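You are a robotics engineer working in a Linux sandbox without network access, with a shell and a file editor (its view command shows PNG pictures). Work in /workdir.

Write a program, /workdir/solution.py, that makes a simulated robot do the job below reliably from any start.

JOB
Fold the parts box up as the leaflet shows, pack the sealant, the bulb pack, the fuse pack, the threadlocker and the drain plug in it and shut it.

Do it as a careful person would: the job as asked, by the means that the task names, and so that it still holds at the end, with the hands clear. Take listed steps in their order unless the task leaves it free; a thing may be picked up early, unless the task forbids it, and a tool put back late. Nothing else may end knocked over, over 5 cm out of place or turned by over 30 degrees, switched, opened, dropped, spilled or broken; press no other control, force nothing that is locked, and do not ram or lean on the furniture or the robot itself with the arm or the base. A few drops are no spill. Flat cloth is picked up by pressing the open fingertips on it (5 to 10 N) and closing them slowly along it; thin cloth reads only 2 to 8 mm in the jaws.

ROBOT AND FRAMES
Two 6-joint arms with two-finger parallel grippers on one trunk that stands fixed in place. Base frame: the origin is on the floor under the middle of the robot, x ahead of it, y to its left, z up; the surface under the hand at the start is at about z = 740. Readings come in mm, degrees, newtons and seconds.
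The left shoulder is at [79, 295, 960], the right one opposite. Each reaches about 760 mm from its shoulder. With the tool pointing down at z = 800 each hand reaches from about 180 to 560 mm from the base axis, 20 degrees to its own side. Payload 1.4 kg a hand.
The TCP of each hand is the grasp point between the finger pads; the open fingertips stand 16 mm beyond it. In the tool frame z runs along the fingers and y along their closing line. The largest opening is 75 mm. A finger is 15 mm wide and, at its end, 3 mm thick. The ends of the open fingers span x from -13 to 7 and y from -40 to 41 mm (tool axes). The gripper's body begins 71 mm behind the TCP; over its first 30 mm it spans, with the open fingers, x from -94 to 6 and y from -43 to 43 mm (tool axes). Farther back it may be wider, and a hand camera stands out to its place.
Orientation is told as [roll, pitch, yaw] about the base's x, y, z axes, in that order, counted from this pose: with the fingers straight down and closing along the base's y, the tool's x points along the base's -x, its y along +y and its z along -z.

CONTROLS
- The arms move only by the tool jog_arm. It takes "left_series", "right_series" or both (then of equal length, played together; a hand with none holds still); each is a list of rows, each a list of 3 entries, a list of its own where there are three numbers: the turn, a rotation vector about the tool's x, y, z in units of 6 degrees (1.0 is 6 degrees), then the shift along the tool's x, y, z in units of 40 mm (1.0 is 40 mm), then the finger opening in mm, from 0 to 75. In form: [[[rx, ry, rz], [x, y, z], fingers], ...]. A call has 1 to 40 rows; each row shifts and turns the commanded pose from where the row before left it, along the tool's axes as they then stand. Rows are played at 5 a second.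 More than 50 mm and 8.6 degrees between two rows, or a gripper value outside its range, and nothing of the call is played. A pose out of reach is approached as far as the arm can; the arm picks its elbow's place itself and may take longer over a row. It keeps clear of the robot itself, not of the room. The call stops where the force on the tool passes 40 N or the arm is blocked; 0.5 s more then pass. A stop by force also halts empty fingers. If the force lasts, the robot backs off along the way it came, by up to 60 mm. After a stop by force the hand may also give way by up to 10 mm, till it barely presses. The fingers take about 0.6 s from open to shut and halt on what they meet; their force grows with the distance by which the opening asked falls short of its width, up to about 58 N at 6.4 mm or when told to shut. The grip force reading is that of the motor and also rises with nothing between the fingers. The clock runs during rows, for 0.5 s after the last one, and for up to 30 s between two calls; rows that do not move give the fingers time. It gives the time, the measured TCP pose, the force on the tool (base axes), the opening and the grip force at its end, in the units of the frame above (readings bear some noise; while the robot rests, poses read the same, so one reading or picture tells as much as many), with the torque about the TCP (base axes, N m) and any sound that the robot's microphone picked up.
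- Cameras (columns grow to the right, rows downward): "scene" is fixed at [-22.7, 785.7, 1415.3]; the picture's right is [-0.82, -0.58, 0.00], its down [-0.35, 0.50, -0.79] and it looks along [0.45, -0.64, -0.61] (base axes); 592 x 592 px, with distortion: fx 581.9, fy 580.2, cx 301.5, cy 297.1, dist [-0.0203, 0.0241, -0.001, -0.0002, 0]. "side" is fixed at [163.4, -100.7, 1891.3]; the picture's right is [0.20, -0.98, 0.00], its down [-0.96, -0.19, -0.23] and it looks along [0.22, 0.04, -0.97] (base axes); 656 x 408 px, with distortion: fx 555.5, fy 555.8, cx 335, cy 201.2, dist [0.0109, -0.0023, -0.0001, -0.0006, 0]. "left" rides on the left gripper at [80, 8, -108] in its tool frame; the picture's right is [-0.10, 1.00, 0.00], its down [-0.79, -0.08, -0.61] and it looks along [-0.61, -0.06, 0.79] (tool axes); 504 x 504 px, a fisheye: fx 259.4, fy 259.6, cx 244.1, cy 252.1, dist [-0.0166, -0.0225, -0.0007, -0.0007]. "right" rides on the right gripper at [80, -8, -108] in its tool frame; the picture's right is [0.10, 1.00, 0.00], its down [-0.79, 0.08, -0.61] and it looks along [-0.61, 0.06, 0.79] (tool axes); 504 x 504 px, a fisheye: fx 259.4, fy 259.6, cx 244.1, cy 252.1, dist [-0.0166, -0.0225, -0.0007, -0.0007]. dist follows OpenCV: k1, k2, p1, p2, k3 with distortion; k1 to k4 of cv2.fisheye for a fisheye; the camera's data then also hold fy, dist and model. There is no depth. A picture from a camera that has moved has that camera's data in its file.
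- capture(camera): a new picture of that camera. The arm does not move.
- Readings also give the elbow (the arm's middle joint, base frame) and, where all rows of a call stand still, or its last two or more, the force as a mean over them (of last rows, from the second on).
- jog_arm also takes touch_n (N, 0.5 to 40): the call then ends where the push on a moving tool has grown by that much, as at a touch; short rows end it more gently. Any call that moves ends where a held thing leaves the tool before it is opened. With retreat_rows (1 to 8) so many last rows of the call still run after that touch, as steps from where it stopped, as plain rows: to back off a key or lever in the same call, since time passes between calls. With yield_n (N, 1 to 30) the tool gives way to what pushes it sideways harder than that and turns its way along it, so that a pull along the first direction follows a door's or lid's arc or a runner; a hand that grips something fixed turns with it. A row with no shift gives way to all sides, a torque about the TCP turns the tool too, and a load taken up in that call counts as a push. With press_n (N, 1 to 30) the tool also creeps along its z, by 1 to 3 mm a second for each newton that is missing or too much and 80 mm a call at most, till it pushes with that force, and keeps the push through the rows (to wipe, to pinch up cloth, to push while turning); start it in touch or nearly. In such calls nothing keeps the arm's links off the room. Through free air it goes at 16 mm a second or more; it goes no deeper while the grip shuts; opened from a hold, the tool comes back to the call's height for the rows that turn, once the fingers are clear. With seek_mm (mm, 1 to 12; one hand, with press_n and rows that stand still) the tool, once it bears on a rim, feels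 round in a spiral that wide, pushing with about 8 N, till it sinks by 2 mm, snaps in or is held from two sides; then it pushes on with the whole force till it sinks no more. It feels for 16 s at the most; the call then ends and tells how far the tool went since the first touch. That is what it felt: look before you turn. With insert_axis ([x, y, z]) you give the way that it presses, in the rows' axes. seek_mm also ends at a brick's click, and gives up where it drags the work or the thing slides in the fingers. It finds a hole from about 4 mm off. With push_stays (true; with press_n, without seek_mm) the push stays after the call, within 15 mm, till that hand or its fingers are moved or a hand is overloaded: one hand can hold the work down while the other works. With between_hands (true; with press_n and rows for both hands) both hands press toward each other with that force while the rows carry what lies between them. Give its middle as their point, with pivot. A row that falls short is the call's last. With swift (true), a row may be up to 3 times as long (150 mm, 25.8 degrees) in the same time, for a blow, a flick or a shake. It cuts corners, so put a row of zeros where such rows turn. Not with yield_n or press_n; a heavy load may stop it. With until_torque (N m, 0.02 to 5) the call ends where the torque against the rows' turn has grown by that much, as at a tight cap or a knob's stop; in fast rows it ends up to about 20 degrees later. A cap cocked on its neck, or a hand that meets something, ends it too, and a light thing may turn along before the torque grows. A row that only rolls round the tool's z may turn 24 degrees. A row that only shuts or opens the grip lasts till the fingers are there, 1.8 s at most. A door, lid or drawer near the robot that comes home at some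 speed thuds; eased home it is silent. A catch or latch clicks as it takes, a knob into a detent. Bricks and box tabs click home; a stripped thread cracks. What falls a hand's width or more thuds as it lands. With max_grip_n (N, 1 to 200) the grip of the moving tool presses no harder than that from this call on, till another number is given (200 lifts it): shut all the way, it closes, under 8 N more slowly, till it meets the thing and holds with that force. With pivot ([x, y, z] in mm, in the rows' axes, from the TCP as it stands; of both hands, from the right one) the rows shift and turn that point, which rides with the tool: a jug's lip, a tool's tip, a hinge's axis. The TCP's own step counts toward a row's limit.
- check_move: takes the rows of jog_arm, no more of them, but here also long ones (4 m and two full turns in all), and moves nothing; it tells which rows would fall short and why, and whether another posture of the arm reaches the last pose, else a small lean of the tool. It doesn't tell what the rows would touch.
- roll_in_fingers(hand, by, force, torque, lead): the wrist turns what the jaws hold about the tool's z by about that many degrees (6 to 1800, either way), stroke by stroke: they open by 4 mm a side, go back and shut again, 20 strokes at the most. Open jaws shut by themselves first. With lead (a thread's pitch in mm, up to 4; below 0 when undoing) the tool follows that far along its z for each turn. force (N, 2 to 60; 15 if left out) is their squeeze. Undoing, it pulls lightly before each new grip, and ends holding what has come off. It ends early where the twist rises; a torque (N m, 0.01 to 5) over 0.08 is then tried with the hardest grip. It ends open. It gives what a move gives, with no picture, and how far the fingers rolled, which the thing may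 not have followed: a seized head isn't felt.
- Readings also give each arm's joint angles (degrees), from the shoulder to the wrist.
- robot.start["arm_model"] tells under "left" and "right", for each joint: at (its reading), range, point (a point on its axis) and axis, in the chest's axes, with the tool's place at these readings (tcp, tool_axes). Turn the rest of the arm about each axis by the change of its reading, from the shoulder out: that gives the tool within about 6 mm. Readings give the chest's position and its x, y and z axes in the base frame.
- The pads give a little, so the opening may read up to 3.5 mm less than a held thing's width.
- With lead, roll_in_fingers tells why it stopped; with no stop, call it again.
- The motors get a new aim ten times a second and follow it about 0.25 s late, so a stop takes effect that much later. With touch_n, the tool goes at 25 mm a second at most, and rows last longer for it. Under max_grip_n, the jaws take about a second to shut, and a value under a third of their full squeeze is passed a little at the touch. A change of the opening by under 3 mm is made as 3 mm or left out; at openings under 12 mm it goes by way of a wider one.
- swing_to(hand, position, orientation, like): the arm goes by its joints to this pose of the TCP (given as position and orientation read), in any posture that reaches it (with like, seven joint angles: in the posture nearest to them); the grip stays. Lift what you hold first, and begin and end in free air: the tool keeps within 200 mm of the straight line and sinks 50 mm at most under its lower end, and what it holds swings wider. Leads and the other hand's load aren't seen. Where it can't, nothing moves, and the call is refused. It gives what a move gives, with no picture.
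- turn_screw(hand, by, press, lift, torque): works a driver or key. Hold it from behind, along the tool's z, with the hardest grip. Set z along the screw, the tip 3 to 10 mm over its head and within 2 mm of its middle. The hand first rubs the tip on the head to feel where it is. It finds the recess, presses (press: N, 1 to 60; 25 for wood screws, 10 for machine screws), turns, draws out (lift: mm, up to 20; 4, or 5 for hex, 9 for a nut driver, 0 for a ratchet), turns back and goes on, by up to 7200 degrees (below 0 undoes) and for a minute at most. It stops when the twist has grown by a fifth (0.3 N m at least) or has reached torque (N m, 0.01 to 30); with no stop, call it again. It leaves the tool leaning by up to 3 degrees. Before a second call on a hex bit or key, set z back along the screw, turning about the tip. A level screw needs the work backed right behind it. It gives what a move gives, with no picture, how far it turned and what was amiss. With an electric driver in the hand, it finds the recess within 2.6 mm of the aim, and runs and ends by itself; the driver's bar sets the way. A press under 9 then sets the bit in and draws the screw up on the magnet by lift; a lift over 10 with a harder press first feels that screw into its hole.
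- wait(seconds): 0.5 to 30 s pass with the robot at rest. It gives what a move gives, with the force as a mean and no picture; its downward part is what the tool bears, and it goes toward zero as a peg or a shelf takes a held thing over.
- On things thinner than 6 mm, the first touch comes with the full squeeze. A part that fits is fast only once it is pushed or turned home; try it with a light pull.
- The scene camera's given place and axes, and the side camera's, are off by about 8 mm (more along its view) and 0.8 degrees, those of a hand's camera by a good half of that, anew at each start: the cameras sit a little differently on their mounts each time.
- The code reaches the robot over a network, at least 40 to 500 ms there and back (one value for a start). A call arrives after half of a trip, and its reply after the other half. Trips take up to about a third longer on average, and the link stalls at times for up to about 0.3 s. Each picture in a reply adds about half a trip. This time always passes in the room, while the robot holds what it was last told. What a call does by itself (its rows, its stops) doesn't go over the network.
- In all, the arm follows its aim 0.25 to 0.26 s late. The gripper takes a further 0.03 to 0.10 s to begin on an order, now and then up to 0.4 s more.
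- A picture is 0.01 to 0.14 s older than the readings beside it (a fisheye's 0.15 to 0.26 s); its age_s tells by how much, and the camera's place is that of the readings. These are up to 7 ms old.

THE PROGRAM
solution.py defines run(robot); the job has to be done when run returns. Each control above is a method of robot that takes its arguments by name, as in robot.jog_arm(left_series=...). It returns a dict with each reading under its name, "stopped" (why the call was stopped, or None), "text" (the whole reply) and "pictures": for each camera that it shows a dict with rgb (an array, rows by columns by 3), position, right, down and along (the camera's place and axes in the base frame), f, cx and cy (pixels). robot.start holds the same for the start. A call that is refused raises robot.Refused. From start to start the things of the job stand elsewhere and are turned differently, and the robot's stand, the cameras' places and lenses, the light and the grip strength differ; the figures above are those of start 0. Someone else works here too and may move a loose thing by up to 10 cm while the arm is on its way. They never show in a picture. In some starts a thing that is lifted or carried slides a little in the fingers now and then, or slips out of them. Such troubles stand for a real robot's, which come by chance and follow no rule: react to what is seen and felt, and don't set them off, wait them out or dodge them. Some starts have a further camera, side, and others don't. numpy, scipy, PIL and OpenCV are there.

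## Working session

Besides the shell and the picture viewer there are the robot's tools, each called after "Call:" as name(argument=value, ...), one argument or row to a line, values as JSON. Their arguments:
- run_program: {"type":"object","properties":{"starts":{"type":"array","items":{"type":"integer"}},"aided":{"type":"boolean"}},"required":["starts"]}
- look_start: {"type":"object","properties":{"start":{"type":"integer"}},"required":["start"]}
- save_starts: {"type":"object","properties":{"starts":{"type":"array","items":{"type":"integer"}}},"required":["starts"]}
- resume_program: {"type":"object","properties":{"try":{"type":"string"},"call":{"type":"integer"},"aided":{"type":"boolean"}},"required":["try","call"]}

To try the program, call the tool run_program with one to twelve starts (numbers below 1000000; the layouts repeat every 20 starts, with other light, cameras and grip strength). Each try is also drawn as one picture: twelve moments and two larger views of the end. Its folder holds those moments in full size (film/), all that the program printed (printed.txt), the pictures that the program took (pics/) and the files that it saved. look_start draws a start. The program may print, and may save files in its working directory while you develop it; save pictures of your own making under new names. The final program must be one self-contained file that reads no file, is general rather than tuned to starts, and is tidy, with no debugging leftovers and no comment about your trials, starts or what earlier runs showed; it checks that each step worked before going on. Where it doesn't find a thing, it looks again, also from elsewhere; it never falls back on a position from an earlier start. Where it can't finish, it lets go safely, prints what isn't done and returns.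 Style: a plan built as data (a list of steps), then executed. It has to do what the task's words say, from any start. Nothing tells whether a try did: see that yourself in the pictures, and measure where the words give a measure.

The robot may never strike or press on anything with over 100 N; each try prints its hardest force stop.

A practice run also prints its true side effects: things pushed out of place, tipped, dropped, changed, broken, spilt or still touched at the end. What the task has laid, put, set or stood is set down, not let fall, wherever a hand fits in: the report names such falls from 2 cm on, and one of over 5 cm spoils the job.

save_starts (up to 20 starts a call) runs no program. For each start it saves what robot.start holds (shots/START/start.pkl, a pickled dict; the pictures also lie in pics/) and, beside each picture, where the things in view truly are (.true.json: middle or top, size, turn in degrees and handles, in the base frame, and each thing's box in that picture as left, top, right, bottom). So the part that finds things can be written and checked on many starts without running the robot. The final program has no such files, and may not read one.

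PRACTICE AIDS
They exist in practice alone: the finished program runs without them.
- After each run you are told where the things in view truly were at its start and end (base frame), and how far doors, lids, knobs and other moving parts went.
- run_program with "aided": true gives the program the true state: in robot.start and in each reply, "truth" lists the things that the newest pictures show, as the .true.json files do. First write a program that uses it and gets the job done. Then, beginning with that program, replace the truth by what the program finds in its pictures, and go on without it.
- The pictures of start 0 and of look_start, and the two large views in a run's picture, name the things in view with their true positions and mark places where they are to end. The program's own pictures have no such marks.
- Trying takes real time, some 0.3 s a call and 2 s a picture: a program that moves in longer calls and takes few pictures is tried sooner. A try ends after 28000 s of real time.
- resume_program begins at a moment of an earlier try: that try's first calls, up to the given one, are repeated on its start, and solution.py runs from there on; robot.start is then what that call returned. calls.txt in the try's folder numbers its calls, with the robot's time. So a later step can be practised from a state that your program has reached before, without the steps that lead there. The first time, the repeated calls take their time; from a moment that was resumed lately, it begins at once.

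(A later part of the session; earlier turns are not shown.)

Call:
resume_program(
  try="035_start0",
  call=108,
  aided=true,
)

```text
start 0: the program ran to its end; ended at 354 s after 35 calls; force stops 1, the hardest at 40 N; side effects: kit box lid is still touched; picture: runs/036_start0/film.png
truly, at the start (base frame, mm): parts box middle [379.0, 64.0, 741.0], turned 3.0 degrees; sealant middle [486.0, -311.0, 751.0], turned 105.0 degrees; parts box inside top [379.0, 66.0, 743.0], turned 3.0 degrees; bulb pack middle [421.0, -202.0, 751.0], turned 12.0 degrees; fuse pack middle [570.0, -217.0, 749.0], turned -45.0 degrees; threadlocker middle [595.0, 478.0, 750.0], turned -70.0 degrees; drain plug middle [497.0, 384.0, 751.0], turned 11.0 degrees; parts box back wall middle [373.0, 172.0, 741.0], turned to -0.0 degrees (shut 90.0, open 0.0); parts box lid middle [367.0, 275.0, 741.0], turned to 0.0 degrees (shut 90.0, open 0.0); parts box left lid wing middle [250.0, 272.0, 741.0], turned to 0.0 degrees (shut 90.0, open 0.0); parts box left back ear middle [245.0, 164.0, 741.0], turned to 0.0 degrees (shut 90.0, open 0.0); parts box lid flap middle [362.0, 373.0, 741.0], turned to 0.0 degrees (shut 90.0, open 0.0); parts box right lid wing middle [484.0, 285.0, 741.0], turned to 0.0 degrees (shut 90.0, open 0.0); parts box right back ear middle [501.0, 179.0, 741.0], turned to 0.0 degrees (shut 90.0, open 0.0); parts box left side middle [251.0, 57.0, 741.0], turned to 0.0 degrees (shut 90.0, open 0.0); parts box right side middle [507.0, 71.0, 741.0], turned to 0.0 degrees (shut 90.0, open 0.0)
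truly, at the end (base frame, mm): parts box middle [374.0, -60.0, 742.0], turned 0.0 degrees; sealant middle [489.0, -300.0, 751.0], turned 107.0 degrees; parts box inside top [374.0, -59.0, 743.0], turned 0.0 degrees; bulb pack middle [341.0, -450.0, 751.0], turned 12.0 degrees; fuse pack middle [570.0, -217.0, 749.0], turned -45.0 degrees; threadlocker middle [595.0, 478.0, 750.0], turned -70.0 degrees; drain plug middle [497.0, 384.0, 751.0], turned 11.0 degrees; parts box lid middle [375.0, 151.0, 741.0], turned to 0.7 degrees (shut 90.0, open 0.0); parts box inner wall middle [374.0, -227.0, 750.0], turned to 12.2 degrees (shut 90.0, open 0.0); parts box wall top middle [374.0, -199.0, 742.0], turned to 4.6 degrees (shut 90.0, open 0.0); parts box lid flap middle [376.0, 248.0, 749.0], turned to 18.6 degrees (shut 90.0, open 0.0); parts box front wall middle [374.0, -169.0, 742.0], turned to 0.3 degrees (shut 90.0, open 0.0); parts box left lid wing middle [259.0, 155.0, 748.0], turned to 17.7 degrees (shut 90.0, open 0.0); parts box right lid wing middle [492.0, 154.0, 747.0], turned to 16.8 degrees (shut 90.0, open 0.0); parts box back wall middle [375.0, 48.0, 742.0], turned to -0.9 degrees (shut 90.0, open 0.0); parts box left front ear middle [303.0, -141.0, 767.0], turned to 86.0 degrees (shut 90.0, open 0.0)
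truly, parts that move: parts box back wall turns from 90 (shut) to 0 (open) degrees: -0 at the start, -3.3 to 0.6 on the way, -0.9 at the end; parts box lid turns from 90 (shut) to 0 (open) degrees: 0 at the start, 0 to 2.5 on the way, 0.7 at the end; parts box left lid wing turns from 90 (shut) to 0 (open) degrees: 0 at the start, 0 to 17.7 on the way, 17.7 at the end; parts box left back ear turns from 90 (shut) to 0 (open) degrees: 0 at the start, -73.1 to 0 on the way, -41.6 at the end; parts box lid flap turns from 90 (shut) to 0 (open) degrees: 0 at the start, 0 to 18.7 on the way, 18.6 at the end; parts box right lid wing turns from 90 (shut) to 0 (open) degrees: 0 at the start, 0 to 16.8 on the way, 16.8 at the end; parts box right back ear turns from 90 (shut) to 0 (open) degrees: 0 at the start, -71.9 to 0 on the way, -40.8 at the end; parts box left side turns from 90 (shut) to 0 (open) degrees: 0 at the start, 0 to 159.2 on the way, 91.9 at the end
  pk [ 130.1 -115.    35.6] [1.2 0.5 0.5] 2.2 #117 {'FFE': -37, 'flap': 19, 'NWi': 18, 'FWi': 17, 'FS': 90, 'WT': 4} [376. -60.] 0
  pk [ 80.6 -37.3  35.4] [-6.  -1.5 -2. ] 2.2 #120 {'FFE': 151, 'lid': 2, 'FS': 87, 'BW': -3}
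  pk [ 53.  -80.   32.3] [5.3 2.8 0.5] 2.2 #122 {'FFE': 86, 'lid': 1, 'FS': 92, 'IW': 12}
#125 {'BW': -1} [375. -60.] 0
  pk [-105.2 -115.5   34.5] [-2.6 -2.   0.3] 2.4 #130 {'NS': 88}
  pk [-86.  -46.5  36.3] [ 2.4  2.8 -1.3] 2.4 #133 {'NFE': 151}
  pk [-65.8 -81.6  34. ] [-4.  -0.6  0.2] 2.4 #135 {'NFE': 86, 'NS': 92}
#139 {} [374. -60.] 0
TROUBLE a move was cut short: stopped in row 5 (right hand): the force on the tool passed its limit at 40 N (the readings are from after the stop); the commanded pose is now the measured one
```

```bash
cd /workdir/dev; python3 show.py 036 right,scene 110 200 380; python3 tr.py 036 136 200; python3 tr.py 031 108 124
```

```text
136 r 2 tip [ 309.7 -141.5   32.6] F [-3.2, -0.6, -0.3] w 26.2 0.0  
137 r 3 tip [ 308.8 -143.    87.1] F [0.2, 0.8, -2.2] w 26.2 0.2  
140 r 21 tip [ 372.6 -258.8   52.7] F [2.0, -0.7, 1.1] w 32.4 0.0  
141 r 2 tip [ 371.5 -259.1   22.9] F [-0.4, 0.6, 3.2] w 32.4 0.0  
142 r 3 tip [ 368.9 -259.    12.3] F [1.0, 0.7, 4.6] w 32.1 0.1  
143 r 17 tip [ 370.6 -250.9   13. ] F [1.4, 0.9, -0.2] w 32.1 0.1 stopped in row 5 (right hand): the force on the tool passed its limit at 40 N (the readings are from after the stop); the commanded pose is now the measured one 
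108 r 7 tip [ 301.4 -152.5   33.5] F [2.9, 0.6, -0.1] w 2.4 24.8  
109 r 2 tip [ 300.6 -151.3   33.7] F [2.2, 1.4, 0.0] w 26.5 0.1  
110 r 3 tip [ 299.7 -150.6   95.4] F [-0.4, 0.0, -3.8] w 26.5 0.1  
112 r 19 tip [ 375.4 -256.    52.6] F [-2.7, 2.1, 1.5] w 32.4 0.0  
113 r 2 tip [ 374.7 -255.8   23.3] F [0.3, -0.1, 2.4] w 32.4 0.0  
114 r 3 tip [ 371.9 -255.6   12.5] F [-0.7, 1.2, 6.8] w 32.1 0.2  
115 r 17 tip [ 373.6 -208.1   31.9] F [-1.6, 5.1, 2.2] w 3.8 2.4  
116 r 5 tip [ 373.5 -207.8   32.8] F [-2.1, 5.4, 1.5] w 2.4 35.8  
118 r 26 tip [ 373.7 -183.2   44.6] F [-1.7, -7.6, 3.4] w 2.4 35.6  
120 r 21 tip [ 374.  -134.5   82.6] F [-1.7, -7.4, 1.8] w 2.4 35.9  
122 r 7 tip [ 374.6 -172.    68.3] F [5.7, 4.4, -1.8] w 2.4 35.5  
123 r 5 tip [ 375.8 -151.2  122.5] F [0.2, -0.8, -2.9] w 22.1 0.0  
```

View /workdir/v/m.png

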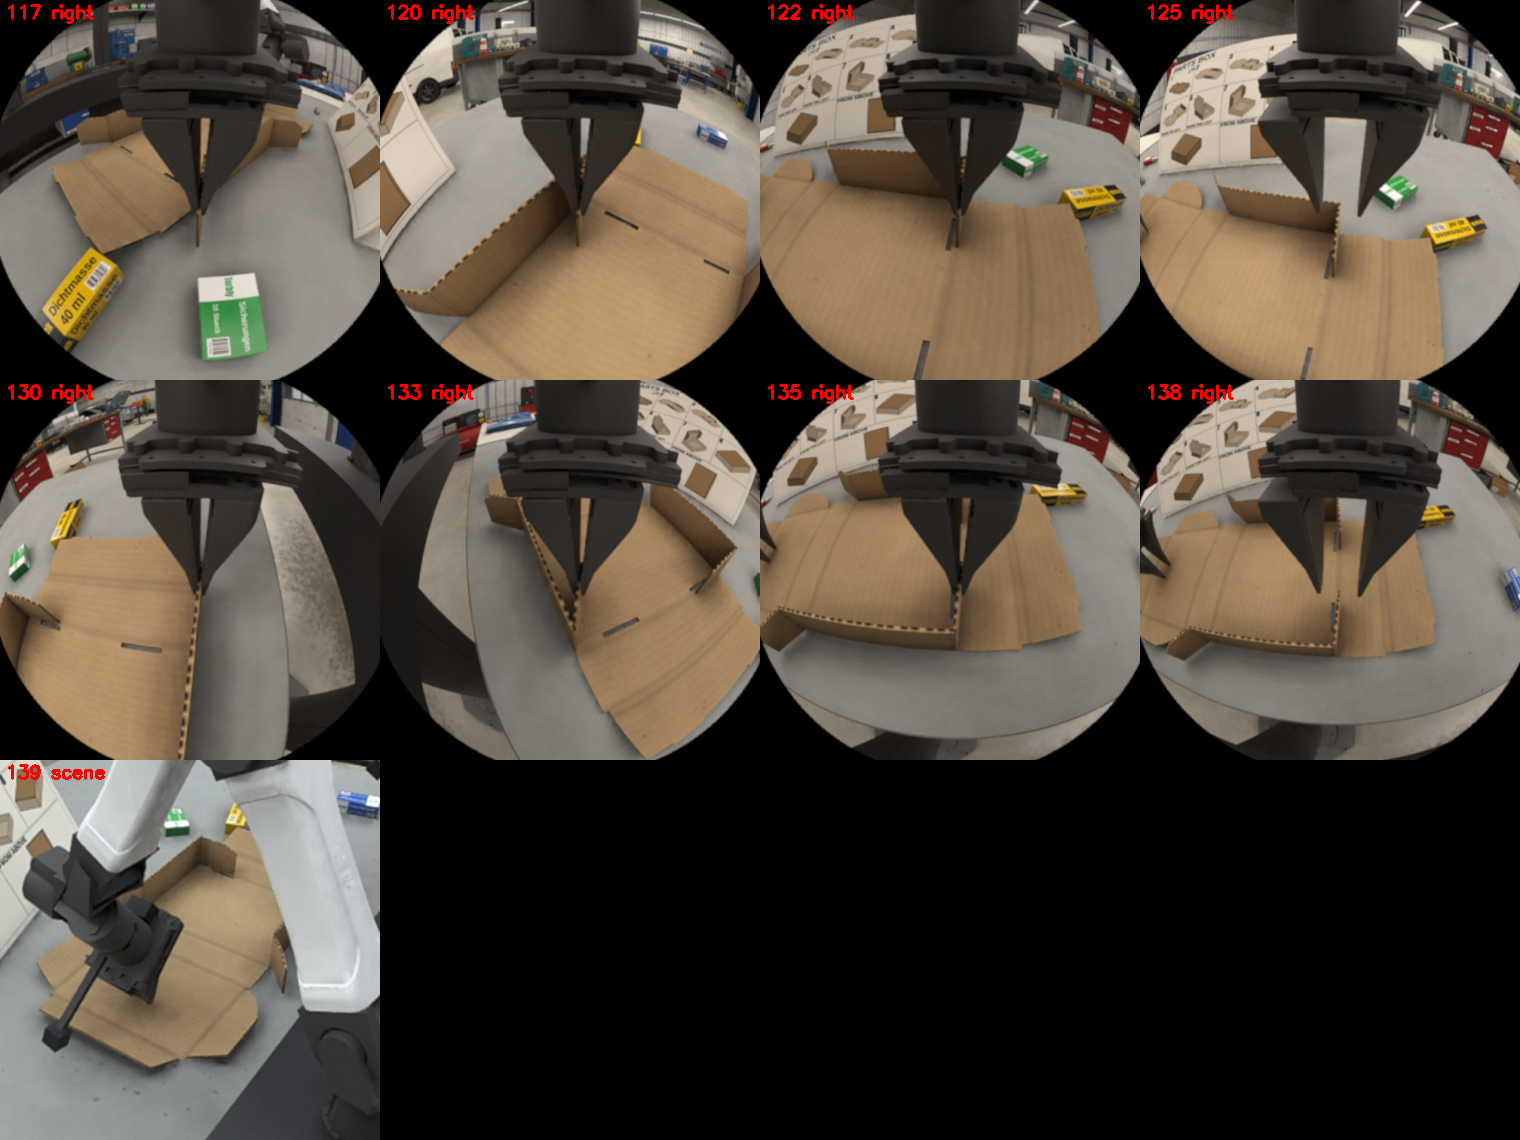

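```bash
cd /workdir; python3 - <<'E'
s=open('src/p6_fold.py').read()
old=s[s.index("        self.bench.move(arm, scoop(vec(0, -206, 10)), step=15)"):s.index("        self.bench.move(arm, held(8, 37), still=4")]
s=s.replace(old,'''        self.bench.move(arm, scoop(vec(0, -206, 14)), step=15)
        self.bench.move(arm, scoop(vec(0, -206, 6)), scoop(vec(0, edge[1] + 12, 6)),
                        scoop(self.on_inner_wall(8, 37, 22), force=(0, 2, 2)), held(8, 37, 4), step=5)
''')
old=s[s.index("        for wall, facing, roll, opening, force in"):s.index("            ways.append(prongs(self.on_inner_wall(wall, facing")]
s=s.replace(old,'''        for wall, facing, roll, opening, force in ((60, 125, 42, 60, (2, -1)), (74, 143, 32, 60, (3, -2)), (83, 160, 22, 58, (3, -4)), (86, 178, 12, 54, (2, -6)),
                                          (88, 195, 4, 52, (0.5, -7)), (88, 212, 0, 48, (-1, -7)), (88, 228, 0, 42, (-2, -6)), (88, 244, 0, 34, (-3, -4))):
''')
open('src/p6_fold.py','w').write(s)
E
cat > solution.py <<'E'
import sys; sys.path.insert(0,'/workdir/dev')
from proto import *
def run(robot,pose=None):
    tap,b,f=resume(robot,'036',137);R,L=f.front,f.back
    try:
        f.raise_front();f.see('f',FW=47,WT=15,IW=45)
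        f.roll_front();f.see('scene')
    except Trouble as e: print('TROUBLE',e)
    finally: tap.save()
E
cd dev; python3 dry.py
```

```text
-- 
  tight right track 423 {'box': (0, '')}
  tight right roll_front 661 {'box': (-5, '')}
  tight right roll_front 663 {'box': (-3, '')}
time 53.9
```

Call:
resume_program(
  try="036_start0",
  call=137,
  aided=true,
)

```text
start 0: the program ran to its end; ended at 356 s after 3 calls; force stops 0; side effects: kit box inner is still touched; kit box lid is still touched; picture: runs/037_start0/film.png
truly, at the start (base frame, mm): parts box middle [379.0, 64.0, 741.0], turned 3.0 degrees; sealant middle [486.0, -311.0, 751.0], turned 105.0 degrees; parts box inside top [379.0, 66.0, 743.0], turned 3.0 degrees; bulb pack middle [421.0, -202.0, 751.0], turned 12.0 degrees; fuse pack middle [570.0, -217.0, 749.0], turned -45.0 degrees; threadlocker middle [595.0, 478.0, 750.0], turned -70.0 degrees; drain plug middle [497.0, 384.0, 751.0], turned 11.0 degrees; parts box back wall middle [373.0, 172.0, 741.0], turned to -0.0 degrees (shut 90.0, open 0.0); parts box lid middle [367.0, 275.0, 741.0], turned to 0.0 degrees (shut 90.0, open 0.0); parts box left lid wing middle [250.0, 272.0, 741.0], turned to 0.0 degrees (shut 90.0, open 0.0); parts box left back ear middle [245.0, 164.0, 741.0], turned to 0.0 degrees (shut 90.0, open 0.0); parts box lid flap middle [362.0, 373.0, 741.0], turned to 0.0 degrees (shut 90.0, open 0.0); parts box right lid wing middle [484.0, 285.0, 741.0], turned to 0.0 degrees (shut 90.0, open 0.0); parts box right back ear middle [501.0, 179.0, 741.0], turned to 0.0 degrees (shut 90.0, open 0.0); parts box left side middle [251.0, 57.0, 741.0], turned to 0.0 degrees (shut 90.0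, open 0.0); parts box right side middle [507.0, 71.0, 741.0], turned to 0.0 degrees (shut 90.0, open 0.0)
truly, at the end (base frame, mm): parts box middle [374.0, -60.0, 749.0], turned 0.0 degrees; sealant middle [489.0, -300.0, 751.0], turned 107.0 degrees; parts box inside top [374.0, -58.0, 750.0], turned 0.0 degrees; bulb pack middle [341.0, -450.0, 751.0], turned 12.0 degrees; fuse pack middle [570.0, -217.0, 749.0], turned -45.0 degrees; threadlocker middle [595.0, 478.0, 750.0], turned -70.0 degrees; drain plug middle [497.0, 384.0, 751.0], turned 11.0 degrees; parts box inner wall middle [373.0, -220.0, 781.0], turned to 20.7 degrees (shut 90.0, open 0.0); parts box lid middle [375.0, 151.0, 741.0], turned to 1.6 degrees (shut 90.0, open 0.0); parts box wall top middle [373.0, -197.0, 763.0], turned to 12.1 degrees (shut 90.0, open 0.0); parts box front wall middle [373.0, -168.0, 758.0], turned to 4.0 degrees (shut 90.0, open 0.0); parts box lid flap middle [375.0, 248.0, 749.0], turned to 18.6 degrees (shut 90.0, open 0.0); parts box left front ear middle [302.0, -138.0, 780.0], turned to 85.9 degrees (shut 90.0, open 0.0); parts box right front ear middle [445.0, -139.0, 780.0], turned to 86.2 degrees (shut 90.0, open 0.0); parts box left lid wing middle [258.0, 155.0, 748.0], turned to 17.7 degrees (shut 90.0, open 0.0); parts box right lid wing middle [491.0, 154.0, 747.0], turned to 16.8 degrees (shut 90.0, open 0.0)
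truly, parts that move: parts box back wall turns from 90 (shut) to 0 (open) degrees: -0 at the start, -3.3 to 0.6 on the way, -0.9 at the end; parts box lid turns from 90 (shut) to 0 (open) degrees: 0 at the start, 0 to 2.5 on the way, 1.6 at the end; parts box left lid wing turns from 90 (shut) to 0 (open) degrees: 0 at the start, 0 to 17.7 on the way, 17.7 at the end; parts box left back ear turns from 90 (shut) to 0 (open) degrees: 0 at the start, -41.6 to 0 on the way, -41.6 at the end; parts box lid flap turns from 90 (shut) to 0 (open) degrees: 0 at the start, 0 to 18.7 on the way, 18.6 at the end; parts box right lid wing turns from 90 (shut) to 0 (open) degrees: 0 at the start, 0 to 16.8 on the way, 16.8 at the end; parts box right back ear turns from 90 (shut) to 0 (open) degrees: 0 at the start, -40.8 to 0 on the way, -40.8 at the end; parts box left side turns from 90 (shut) to 0 (open) degrees: 0 at the start, 0 to 95.2 on the way, 91.9 at the end
TROUBLE a move was cut short: stopped in row 17 (right hand): the held thing left the tool; the commanded pose is now the measured one
```

```bash
cd /workdir; python3 - <<'E'
s=open('src/p4_motion.py').read()
a=s.index('    def rows(self');b=s.index('class Hands')
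s=s[:a]+'''    def commands(self, ways, step, rotation):
        """The poses and openings to command along the waypoints; the arm's aim moves on to the last one."""
        aim, lean, opening, heading, last = self.aim, self.lean, self.opening, self.heading, self.sent
        previous, commands = joints_for(self.side, aim)[0] + lean, []
        for way in ways:
            torque = jacobian(self.side, self.joints(way.pose), way.at).T @ np.asarray(way.force, float)
            new_lean = np.degrees(torque / JOINT_STIFFNESS) + way.trim
            new_opening = opening if way.opening is None else way.opening
            if new_opening > opening and opening == self.opening < self.width - 4:
                opening = max(new_opening, self.width)  # out of a grip the fingers open at once
            count = max(steps_between(aim, way.pose, step, rotation), math.ceil(abs(new_lean - lean).max() / 2.5))
            for k, pose in enumerate(between(aim, way.pose, count, way.at), 1):
                q = self.joints(pose) + lean + (new_lean - lean) * k / count
                heading = np.clip(heading + (q - previous) / 0.15, -1, 1)
                previous = q
                command = np.clip(q - self.offsets + heading * self.friction, *(JOINT_RANGE + (1, -1)).T)
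                command[2] = max(command[2], ELBOW_BEND + 12)
                target = forward(self.side, command)
                fingers = float(opening + (new_opening - opening) * k / count)
                commands += [(part, fingers) for part in between(last, target, steps_between(last, target, *ROW_LIMIT))]
                last = target
            aim, lean, opening = way.pose, new_lean, new_opening
        self.aim, self.lean, self.opening, self.heading = aim, lean, opening, heading
        return commands or [(last, float(opening))]

    def row(self, pose, fingers):
        move, self.sent = inverse(self.sent) @ pose, pose
        return [(turn_of(move[:3, :3]) / 6).tolist(), (move[:3, 3] / 40).tolist(), fingers]


'''+s[b:]
a=s.index('    def move(self');b=s.index('    def track')
s=s[:a]+'''    def move(self, paths, step=8.0, rotation=5.0, still=0, **options):
        """Takes each arm along its waypoints, `step` mm a row, then stands for `still` rows."""
        queues = {arm: arm.commands(ways, step, rotation) for arm, ways in paths.items()}
        count = max(map(len, queues.values())) + still
        for queue in queues.values():
            queue += queue[-1:] * (count - len(queue))
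        while any(queues.values()):
            series = {arm.name + "_series": [arm.row(*command) for command in queue[:40]] for arm, queue in queues.items()}
            reply = self.robot.jog_arm(**series, **options)
            self.note(reply)
            why = reply["stopped"] or next((str(reply[key]) for key in reply if "out of reach" in key), None)
            if not why:
                queues = {arm: queue[40:] for arm, queue in queues.items()}
                continue
            for arm in queues:
                arm.sent = read_pose(reply, arm.name)
            row = re.search(r"row (\\d+)", why)
            if "left the tool" not in why or not row:
                for arm in queues:
                    arm.aim, arm.lean, arm.heading = arm.pose, np.zeros(6), np.zeros(6)
                raise Trouble(f"a move was cut short: {why}")
            queues = {arm: queue[int(row[1]) - 1:] for arm, queue in queues.items()}
            count = max(steps_between(arm.sent, queue[0][0], *ROW_LIMIT) for arm, queue in queues.items())
            for arm, queue in queues.items():
                queue[:1] = [(part, queue[0][1]) for part in between(arm.sent, queue[0][0], count)]

'''+s[b:]
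s=s.replace("\n\ndef read_pose","\nROW_LIMIT = (48, 8.3)\n\n\ndef read_pose",1).replace("\n\nROW_LIMIT","\nROW_LIMIT")
open('src/p4_motion.py','w').write(s)
s=open('src/p1_geometry.py').read().replace("import math\n","import math\nimport re\n");open('src/p1_geometry.py','w').write(s)
s=open('src/p6_fold.py').read().replace("held(8, 37, 4)","held(8, 37, 13)").replace("+ 10 * share)","+ 13 * share)");open('src/p6_fold.py','w').write(s)
E
cd dev; python3 dry.py
```

```text
-- 
  tight right track 435 {'box': (0, '')}
  tight right roll_front 673 {'box': (-5, '')}
  tight right roll_front 675 {'box': (-3, '')}
time 53.9
```

Call:
resume_program(
  try="036_start0",
  call=137,
  aided=true,
)

```text
start 0: the program ran to its end; ended at 413 s after 46 calls; force stops 0; side effects: kit box inner is still touched; kit box lid is still touched; picture: runs/038_start0/film.png
truly, at the start (base frame, mm): parts box middle [379.0, 64.0, 741.0], turned 3.0 degrees; sealant middle [486.0, -311.0, 751.0], turned 105.0 degrees; parts box inside top [379.0, 66.0, 743.0], turned 3.0 degrees; bulb pack middle [421.0, -202.0, 751.0], turned 12.0 degrees; fuse pack middle [570.0, -217.0, 749.0], turned -45.0 degrees; threadlocker middle [595.0, 478.0, 750.0], turned -70.0 degrees; drain plug middle [497.0, 384.0, 751.0], turned 11.0 degrees; parts box back wall middle [373.0, 172.0, 741.0], turned to -0.0 degrees (shut 90.0, open 0.0); parts box lid middle [367.0, 275.0, 741.0], turned to 0.0 degrees (shut 90.0, open 0.0); parts box left lid wing middle [250.0, 272.0, 741.0], turned to 0.0 degrees (shut 90.0, open 0.0); parts box left back ear middle [245.0, 164.0, 741.0], turned to 0.0 degrees (shut 90.0, open 0.0); parts box lid flap middle [362.0, 373.0, 741.0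], turned to 0.0 degrees (shut 90.0, open 0.0); parts box right lid wing middle [484.0, 285.0, 741.0], turned to 0.0 degrees (shut 90.0, open 0.0); parts box right back ear middle [501.0, 179.0, 741.0], turned to 0.0 degrees (shut 90.0, open 0.0); parts box left side middle [251.0, 57.0, 741.0], turned to 0.0 degrees (shut 90.0, open 0.0); parts box right side middle [507.0, 71.0, 741.0], turned to 0.0 degrees (shut 90.0, open 0.0)
truly, at the end (base frame, mm): parts box middle [374.0, -61.0, 742.0], turned 0.0 degrees; sealant middle [489.0, -300.0, 751.0], turned 107.0 degrees; parts box inside top [374.0, -59.0, 743.0], turned 0.0 degrees; bulb pack middle [341.0, -450.0, 751.0], turned 12.0 degrees; fuse pack middle [570.0, -217.0, 749.0], turned -45.0 degrees; threadlocker middle [595.0, 478.0, 750.0], turned -70.0 degrees; drain plug middle [497.0, 384.0, 751.0], turned 11.0 degrees; parts box inner wall middle [373.0, -181.0, 772.0], turned to 110.1 degrees (shut 90.0, open 0.0); parts box lid middle [375.0, 151.0, 741.0], turned to 0.9 degrees (shut 90.0, open 0.0); parts box front wall middle [373.0, -168.0, 746.0], turned to 11.1 degrees (shut 90.0, open 0.0); parts box wall top middle [373.0, -197.0, 753.0], turned to 15.5 degrees (shut 90.0, open 0.0); parts box lid flap middle [375.0, 248.0, 749.0], turned to 18.6 degrees (shut 90.0, open 0.0); parts box right front ear middle [445.0, -141.0, 767.0], turned to 87.1 degrees (shut 90.0, open 0.0); parts box left front ear middle [302.0, -140.0, 767.0], turned to 86.9 degrees (shut 90.0, open 0.0); parts box left lid wing middle [258.0, 155.0, 748.0], turned to 17.7 degrees (shut 90.0, open 0.0); parts box right lid wing middle [491.0, 153.0, 747.0], turned to 16.8 degrees (shut 90.0, open 0.0)
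truly, parts that move: parts box back wall turns from 90 (shut) to 0 (open) degrees: -0 at the start, -0.9 to -0 on the way, -0 at the end; parts box lid turns from 90 (shut) to 0 (open) degrees: 0 at the start, 0 to 1.4 on the way, 0.9 at the end; parts box left lid wing turns from 90 (shut) to 0 (open) degrees: 0 at the start, 0 to 17.7 on the way, 17.7 at the end; parts box left back ear turns from 90 (shut) to 0 (open) degrees: 0 at the start, 0 to 0 on the way, 0 at the end; parts box lid flap turns from 90 (shut) to 0 (open) degrees: 0 at the start, 0 to 18.7 on the way, 18.6 at the end; parts box right lid wing turns from 90 (shut) to 0 (open) degrees: 0 at the start, 0 to 16.8 on the way, 16.8 at the end; parts box right back ear turns from 90 (shut) to 0 (open) degrees: 0 at the start, 0 to 0 on the way, 0 at the end; parts box left side turns from 90 (shut) to 0 (open) degrees: 0 at the start, 0 to 91.9 on the way, 91.9 at the end
  pk [  -0.2 -160.2   29.9] [-2.   2.1  1.9] 2.2 #142 {'IW': 24, 'WT': 15, 'flap': 19, 'FW': 4, 'NFE': 86, 'NWi': 18, 'FFE': 86, 'FWi': 17} [374. -60.] 0
  pk [   0.8 -117.1   39.8] [-2.1 -3.3  0.7] 2.2 #144 {'IW': 108, 'FW': 11, 'WT': 21}
  pk [  0.7 -86.4  88.6] [-0.6 -9.2  1.7] 2.2 #146 {'IW': 76, 'lid': 1, 'WT': 14, 'FW': 50, 'NFE': 88, 'FFE': 88}
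#149 {'lid': 0, 'IW': 60, 'WT': 9, 'FW': 23} [374. -61.] 0
  pk 1.2 [  -1.1 -156.3   39.7] [-4.2  0.8  1.2] 60.2 #154 {}
  pk 3.0 [   1.7 -112.8   65.7] [-1.2  1.2 -1.2] 60.2 #157 {}
  pk 0.9 [ -0.1 -95.7  65.8] [ 0.1 -2.3 -1.1] 60.2 #160 {'IW': 70, 'WT': 10, 'FW': 33}
  pk 2.1 [ -0.3 -83.   61.9] [-1.3 -3.2 -1.1] 57.5 #163 {'IW': 86, 'WT': 14, 'FW': 40}
  pk 4.7 [ -0.3 -79.2  55.7] [ 0.9 -3.   3.1] 53.7 #166 {'IW': 92, 'WT': 15, 'FW': 42}
  pk 6.1 [ -1.2 -78.7  49.6] [ 0.9 -5.1  3. ] 51.0 #169 {'IW': 100, 'WT': 16, 'FW': 40}
  pk 3.9 [ -2.  -76.6  45.1] [-1.  -5.3  5.5] 48.3 #172 {'IW': 107, 'WT': 18}
  pk 11.1 [ -2.4 -85.1  38.7] [ -4.5 -10.1  10.7] 42.4 #175 {'IW': 110, 'FW': 31}
  pk 15.1 [ -2.4 -88.8  37.3] [ 4.7 -7.5 20.5] 35.1 #178 {'lid': 1}
  pk [  -2.  -115.5   37.2] [-2.4 -6.1  3.7] 5.9 #180 {'IW': 102, 'FW': 3, 'WT': 15}
  pk [ -1.2 -97.6  35.5] [-1.1 -2.7  2.4] 30.0 #182 {'IW': 110, 'FW': 11}
#183 {}
```

```bash
cd /workdir/dev; python3 show.py 038 right,scene 138 170 380; python3 tr.py 038 138 153; head -12 ../runs/031*/printed.txt | cut -c1-200; python3 - <<'E'
import pickle
log=pickle.load(open('/workdir/runs/038_start0/log.pkl','rb'))
for i in (142,144,146,149):
  print(i,[(t['name'][10:],t['centre'],t.get('tilt')) for t in log[i][2]['truth'] if t['name'] in('parts box','parts box front wall','parts box inner wall')])
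E
```

```text
138 r 23 tip [ 371.6 -258.3   52.6] F [-0.2, -1.3, 2.5] w 32.4 0.0  
139 r 2 tip [ 371.5 -258.1   26.8] F [-0.5, -0.6, 3.3] w 32.4 0.0  
140 r 17 tip [ 374.6 -222.3   28. ] F [-2.3, 1.1, 2.2] w 12.4 0.1  
141 r 5 tip [ 373.8 -220.2   29.9] F [-2.0, 2.1, 1.9] w 2.2 36.0  
143 r 26 tip [ 374.8 -177.1   39.8] F [-2.1, -3.3, 0.7] w 2.2 35.5  
145 r 21 tip [ 374.7 -146.4   88.6] F [-0.6, -9.2, 1.7] w 2.2 36.0  
147 r 7 tip [ 375.2 -179.1   71.1] F [6.8, 3.2, -1.5] w 2.2 36.1  
148 r 5 tip [ 374.5 -155.3  122.7] F [-0.2, -1.5, -2.8] w 22.1 0.2  
150 r 29 tip [ 372.9 -264.4   66.1] F [0.9, -1.3, 0.3] w 60.2 0.1  
151 r 3 tip [ 373.1 -231.9   48.8] F [-0.4, -1.4, 1.5] w 60.2 0.0  
152 r 3 tip [ 372.2 -219.9   39.9] F [-2.4, 0.3, 2.7] w 60.2 0.1  
153 r 1 tip [ 372.9 -217.3   39.7] F [-4.2, 0.8, 1.2] w 60.2 0.0  
  peek [ 105.3 -125.5   27.6] [-1.1  0.2  0.9] 2.4 #93 {'flap': 19, 'WT': 4, 'NWi': 18, 'IW': 12, 'FWi': 17, 'FS': 84} [376. -59.] 0
  peek [ 61.5 -62.2  33.3] [-4.6 -2.  -0.4] 2.4 #95 {'FFE': 110, 'flap': 19, 'FS': 83, 'WT': 4, 'NWi': 18, 'FWi': 17, 'IW': 12} [376. -59.] 0
#100 {'flap': 19, 'FFE': 62, 'NWi': 18, 'FWi': 17, 'WT': 4, 'FS': 83} [376. -59.] 0
  peek [-107.8 -115.1   26.9] [0.  0.4 1.8] 2.4 #104 {'flap': 19, 'NS': 79, 'NWi': 18, 'WT': 4, 'FWi': 17, 'IW': 12} [376. -59.] 0
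  peek [-73.6 -67.1  35.1] [-0.7 -0.3  0.1] 2.4 #106 {'NFE': 109, 'flap': 19, 'NS': 79, 'WT': 4, 'NWi': 18, 'FWi': 17} [376. -59.] 0
#111 {'flap': 19, 'NFE': 62, 'NWi': 18, 'FWi': 17, 'NS': 79, 'WT': 4} [376. -59.] 0
  peek [  -2.5 -148.8   32.8] [-2.1  5.4  1.5] 2.4 #117 {'IW': 22, 'WT': 12, 'lid': 2, 'FW': 4, 'flap': 19, 'NFE': 62, 'FFE': 62, 'NWi': 18, 'FWi': 17} [376. -59.] 0
  peek [  -2.3 -124.2   44.6] [-1.7 -7.6  3.4] 2.4 #119 {'IW': 98, 'WT': 23, 'FW': 21, 'flap': 19, 'NFE': 72, 'FFE': 70, 'NWi': 18, 'FWi': 17} [376. -59.] 0
  peek [ -2.  -75.5  82.6] [-1.7 -7.4  1.8] 2.4 #121 {'IW': 51, 'WT': 11, 'lid': 2, 'FW': 79, 'flap': 19, 'NFE': 86, 'FFE': 86, 'NWi': 18, 'FWi': 17} [376. -59.] 0
#124 {'flap': 19, 'IW': 50, 'WT': 10, 'NWi': 18, 'FW': 41, 'FWi': 17, 'NFE': 67} [376. -59.] 0
  peek [ -1.1 -74.   69.2] [ 3.1 -4.4  5.3] 55.1 #128 {'IW': 55, 'WT': 10, 'FW': 76, 'flap': 19, 'FFE': 84, 'NFE': 83, 'NWi': 18, 'FWi': 17} [376. -59.] 0
  peek [ -0.9 -64.6  66. ] [-1.6 -3.4  3.4] 50.0 #130 {'IW': 56, 'WT': 10, 'FW': 85, 'flap': 19, 'FFE': 92, 'NFE': 93, 'NWi': 18, 'FWi': 17} [376. -59.] 0
142 [('', [374.0, -61.0, 743.0], 1), ('inner wall', [373.0, -220.0, 771.0], None), ('front wall', [373.0, -169.0, 748.0], None)]
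144 [('', [374.0, -61.0, 744.0], 2), ('inner wall', [373.0, -179.0, 779.0], None), ('front wall', [373.0, -168.0, 753.0], None)]
146 [('', [374.0, -60.0, 753.0], 7), ('inner wall', [373.0, -150.0, 828.0], None), ('front wall', [373.0, -155.0, 786.0], None)]
149 [('', [374.0, -61.0, 742.0], 0), ('inner wall', [373.0, -195.0, 792.0], None), ('front wall', [373.0, -167.0, 752.0], None)]
```

View /workdir/v/m.png

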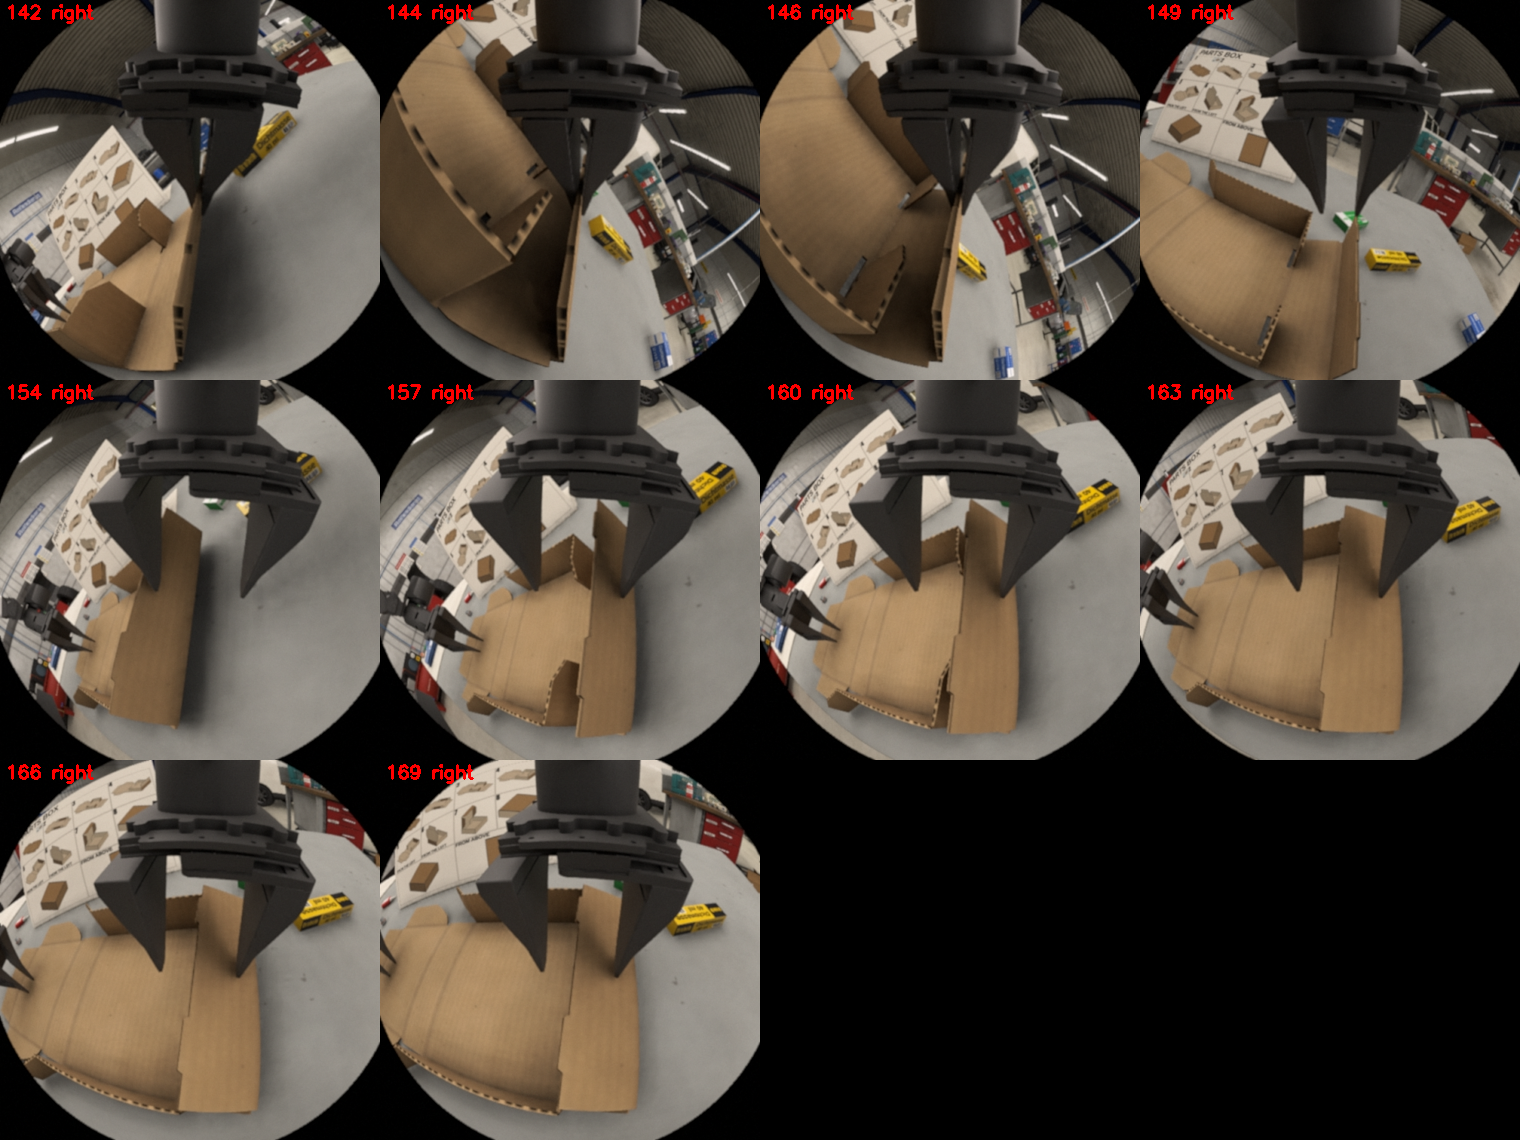

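```bash
cd /workdir; python3 - <<'E'
s=open('src/p6_fold.py').read()
s=s.replace("def held(wall, curl, opening=0, drawn=0):","def held(wall, curl, opening=0, drawn=0, force=(0, 0, 0)):").replace("90 - wall - curl) @ pose, opening)","90 - wall - curl) @ pose, opening, force)")
a=s.index("        self.bench.move(arm, *(held(8 + 10 * share");b=s.index("    def roll_front")
s=s[:a]+'''        path = [held(8 + 82 * share, 37 + (last - 127) * share, force=(0, 2 + 2 * share, -2.5)) for share in np.linspace(0, 1, 16)[1:]]
        self.bench.move(arm, *path, step=10, rotation=7.5, still=1)
        self.peek(arm)
        self.bench.hands.track(arm, path[-1:], within=4, still=10)
        self.peek(arm)
        self.bench.move(arm, held(75, 45), held(60, 36), held(50, 30), step=10, rotation=7.5)
        self.bench.move(arm, held(50, 30, 22), held(50, 30, 22, 55), step=15, max_grip_n=200)

'''+s[b:]
a=s.index("        angles = self.box.angles\n        touch =");b=s.index("        self.bench.move(arm, prongs((0, -73, 21)")
s=s[:a]+'''        def pushing(facing):
            wall = np.interp(facing, (first, first + 25, 140), (rest, rest + 12, 90))
            roll, opening, inward, down = (np.interp(facing, (90, 140, 180, 215, 245), values) for values in (
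                (45, 32, 12, 0, 0), (60, 60, 54, 47, 34), (2, 5, 3, 0, -2), (0, 4, 7, 7, 4)))
            return prongs(self.on_inner_wall(wall, facing - wall, along), roll, opening, (inward, -down))

        rest = self.box.angles["front wall"]
        first = rest + self.box.angles["wall top"] + self.box.angles["inner wall"]
        touch = self.on_inner_wall(rest, first - rest, along)
        self.bench.travel(arm, prongs(touch + vec(0, -45, 25), 45, 60))
        self.bench.move(arm, prongs(touch + vec(0, -14, 2), 45, 60), step=15)
        trim = 0
        for facing in np.linspace(first, 245, 11)[1:]:
            trim = self.bench.hands.track(arm, [pushing(facing)], trim=trim, step=6, times=2, within=4)
            self.peek(arm, round(facing), round(arm.miss(pushing(facing)), 1))
'''+s[b:]
s=s.replace("grip=25, along=35","grip=25, along=32")
open('src/p6_fold.py','w').write(s)
E
sed -i "s/FW=47,WT=15,IW=45/FW=47,WT=5,IW=25/" solution.py
cd dev; python3 dry.py
```

```text
-- 
time 49.99999999999999
```

Call:
resume_program(
  try="036_start0",
  call=137,
  aided=true,
)

```text
start 0: the program ran to its end; ended at 407 s after 43 calls; force stops 0; side effects: kit box inner is still touched; kit box lid is still touched; picture: runs/039_start0/film.png
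truly, at the start (base frame, mm): parts box middle [379.0, 64.0, 741.0], turned 3.0 degrees; sealant middle [486.0, -311.0, 751.0], turned 105.0 degrees; parts box inside top [379.0, 66.0, 743.0], turned 3.0 degrees; bulb pack middle [421.0, -202.0, 751.0], turned 12.0 degrees; fuse pack middle [570.0, -217.0, 749.0], turned -45.0 degrees; threadlocker middle [595.0, 478.0, 750.0], turned -70.0 degrees; drain plug middle [497.0, 384.0, 751.0], turned 11.0 degrees; parts box back wall middle [373.0, 172.0, 741.0], turned to -0.0 degrees (shut 90.0, open 0.0); parts box lid middle [367.0, 275.0, 741.0], turned to 0.0 degrees (shut 90.0, open 0.0); parts box left lid wing middle [250.0, 272.0, 741.0], turned to 0.0 degrees (shut 90.0, open 0.0); parts box left back ear middle [245.0, 164.0, 741.0], turned to 0.0 degrees (shut 90.0, open 0.0); parts box lid flap middle [362.0, 373.0, 741.0], turned to 0.0 degrees (shut 90.0, open 0.0); parts box right lid wing middle [484.0, 285.0, 741.0], turned to 0.0 degrees (shut 90.0, open 0.0); parts box right back ear middle [501.0, 179.0, 741.0], turned to 0.0 degrees (shut 90.0, open 0.0); parts box left side middle [251.0, 57.0, 741.0], turned to 0.0 degrees (shut 90.0, open 0.0); parts box right side middle [507.0, 71.0, 741.0], turned to 0.0 degrees (shut 90.0, open 0.0)
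truly, at the end (base frame, mm): parts box middle [374.0, -60.0, 741.0], turned 0.0 degrees; sealant middle [489.0, -300.0, 751.0], turned 107.0 degrees; parts box inside top [374.0, -59.0, 743.0], turned 0.0 degrees; bulb pack middle [341.0, -450.0, 751.0], turned 12.0 degrees; fuse pack middle [570.0, -217.0, 749.0], turned -45.0 degrees; threadlocker middle [595.0, 478.0, 750.0], turned -70.0 degrees; drain plug middle [497.0, 384.0, 751.0], turned 11.0 degrees; parts box wall top middle [373.0, -141.0, 795.0], turned to 89.9 degrees (shut 90.0, open 0.0); parts box inner wall middle [373.0, -119.0, 776.0], turned to 47.4 degrees (shut 90.0, open 0.0); parts box front wall middle [373.0, -143.0, 768.0], turned to 87.7 degrees (shut 90.0, open 0.0); parts box lid middle [375.0, 151.0, 741.0], turned to 0.0 degrees (shut 90.0, open 0.0); parts box lid flap middle [375.0, 248.0, 749.0], turned to 18.6 degrees (shut 90.0, open 0.0); parts box right front ear middle [445.0, -139.0, 768.0], turned to 89.5 degrees (shut 90.0, open 0.0); parts box left front ear middle [301.0, -139.0, 768.0], turned to 89.5 degrees (shut 90.0, open 0.0); parts box left lid wing middle [258.0, 155.0, 748.0], turned to 17.7 degrees (shut 90.0, open 0.0); parts box right lid wing middle [491.0, 154.0, 747.0], turned to 16.8 degrees (shut 90.0, open 0.0)
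truly, parts that move: parts box back wall turns from 90 (shut) to 0 (open) degrees: -0 at the start, -0.9 to -0 on the way, -0 at the end; parts box lid turns from 90 (shut) to 0 (open) degrees: 0 at the start, 0 to 0.7 on the way, 0 at the end; parts box left lid wing turns from 90 (shut) to 0 (open) degrees: 0 at the start, 0 to 17.7 on the way, 17.7 at the end; parts box left back ear turns from 90 (shut) to 0 (open) degrees: 0 at the start, 0 to 0 on the way, 0 at the end; parts box lid flap turns from 90 (shut) to 0 (open) degrees: 0 at the start, 0 to 18.7 on the way, 18.6 at the end; parts box right lid wing turns from 90 (shut) to 0 (open) degrees: 0 at the start, 0 to 16.8 on the way, 16.8 at the end; parts box right back ear turns from 90 (shut) to 0 (open) degrees: 0 at the start, 0 to 0 on the way, 0 at the end; parts box left side turns from 90 (shut) to 0 (open) degrees: 0 at the start, 0 to 91.9 on the way, 90.3 at the end
  pk [  -1.  -160.2   29. ] [-2.1  2.8  1. ] 2.2 #142 {'IW': 25, 'WT': 14, 'flap': 19, 'FW': 4, 'NFE': 86, 'NWi': 18, 'FFE': 86, 'FWi': 17} [374. -60.] 0
  pk [  0.6 -55.6  77.7] [-2.8 -6.5  2.6] 2.2 #144 {'IW': 31, 'WT': 20, 'FW': 90, 'NFE': 90, 'FFE': 90, 'NS': 90}
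  pk [  1.2 -58.8  77.6] [1.1 2.4 5.4] 2.2 #148 {'IW': 33, 'FW': 89}
#151 {'IW': 16, 'WT': 8, 'FW': 50, 'NFE': 88}
  pk 91 3.3 [  -2.4 -131.7   65.4] [ 3.3 -2.  -0.6] 60.2 #155 {'FW': 63, 'FFE': 88}
  pk 109 1.3 [  -0.1 -116.    67.6] [ 0.8 -1.2 -1.4] 60.2 #158 {'FW': 75, 'NFE': 89}
  pk 126 1.5 [ -0.5 -96.8  68.5] [ 5.8 -2.4 -1. ] 60.2 #160 {'WT': 10, 'IW': 17, 'FW': 87, 'FFE': 90}
  pk 143 3.7 [ -0.5 -84.3  64.5] [-3.8 -3.8 -0.2] 59.9 #162 {'WT': 18, 'IW': 26, 'FW': 90, 'NFE': 90}
  pk 160 3.4 [ -0.5 -80.2  63. ] [-4.8 -4.3  2.9] 57.0 #164 {'WT': 24, 'IW': 33}
  pk 177 1.1 [ -0.7 -74.9  58.3] [-3.1 -4.8  3.9] 53.7 #166 {'WT': 40, 'IW': 35}
  pk 194 1.4 [ -0.3 -72.2  52. ] [-4.7 -3.9  4.7] 50.8 #168 {'WT': 55}
  pk 211 2.4 [  0.  -71.8  44.8] [-4.  -2.8  5.4] 47.8 #170 {'WT': 72}
  pk 228 2.6 [  0.5 -74.7  38.8] [-3.6 -0.8  4.2] 41.9 #172 {'WT': 88, 'IW': 34, 'FW': 88}
  pk 245 2.4 [  0.9 -76.5  30.7] [-0.9  2.6  7. ] 34.3 #175 {'WT': 97, 'IW': 41}
  pk [  0.8 -76.4  30.7] [-1.1  0.7  3.9] 16.2 #177 {'IW': 63, 'FW': 89}
  pk [  1.6 -73.2  32.5] [-3.   0.6  2.2] 30.2 #179 {'WT': 90, 'IW': 47, 'FW': 88}
#180 {}
```

```bash
cd /workdir/dev; python3 show.py 039 right,scene 164 200 380; python3 tr.py 039 170 200
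```

```text
171 r 2 tip [ 374.5 -134.7   38.8] F [-3.6, -0.8, 4.2] w 41.9 0.1  
173 r 2 tip [ 375.  -135.5   32.6] F [0.6, 3.7, 5.4] w 34.3 1.5  
174 r 1 tip [ 374.9 -136.5   30.7] F [-0.9, 2.6, 7.0] w 34.3 1.5  
176 r 8 tip [ 374.8 -136.4   30.7] F [-1.1, 0.7, 3.9] w 16.2 22.0  
178 r 4 tip [ 375.6 -133.2   32.5] F [-3.0, 0.6, 2.2] w 30.2 0.7  
```

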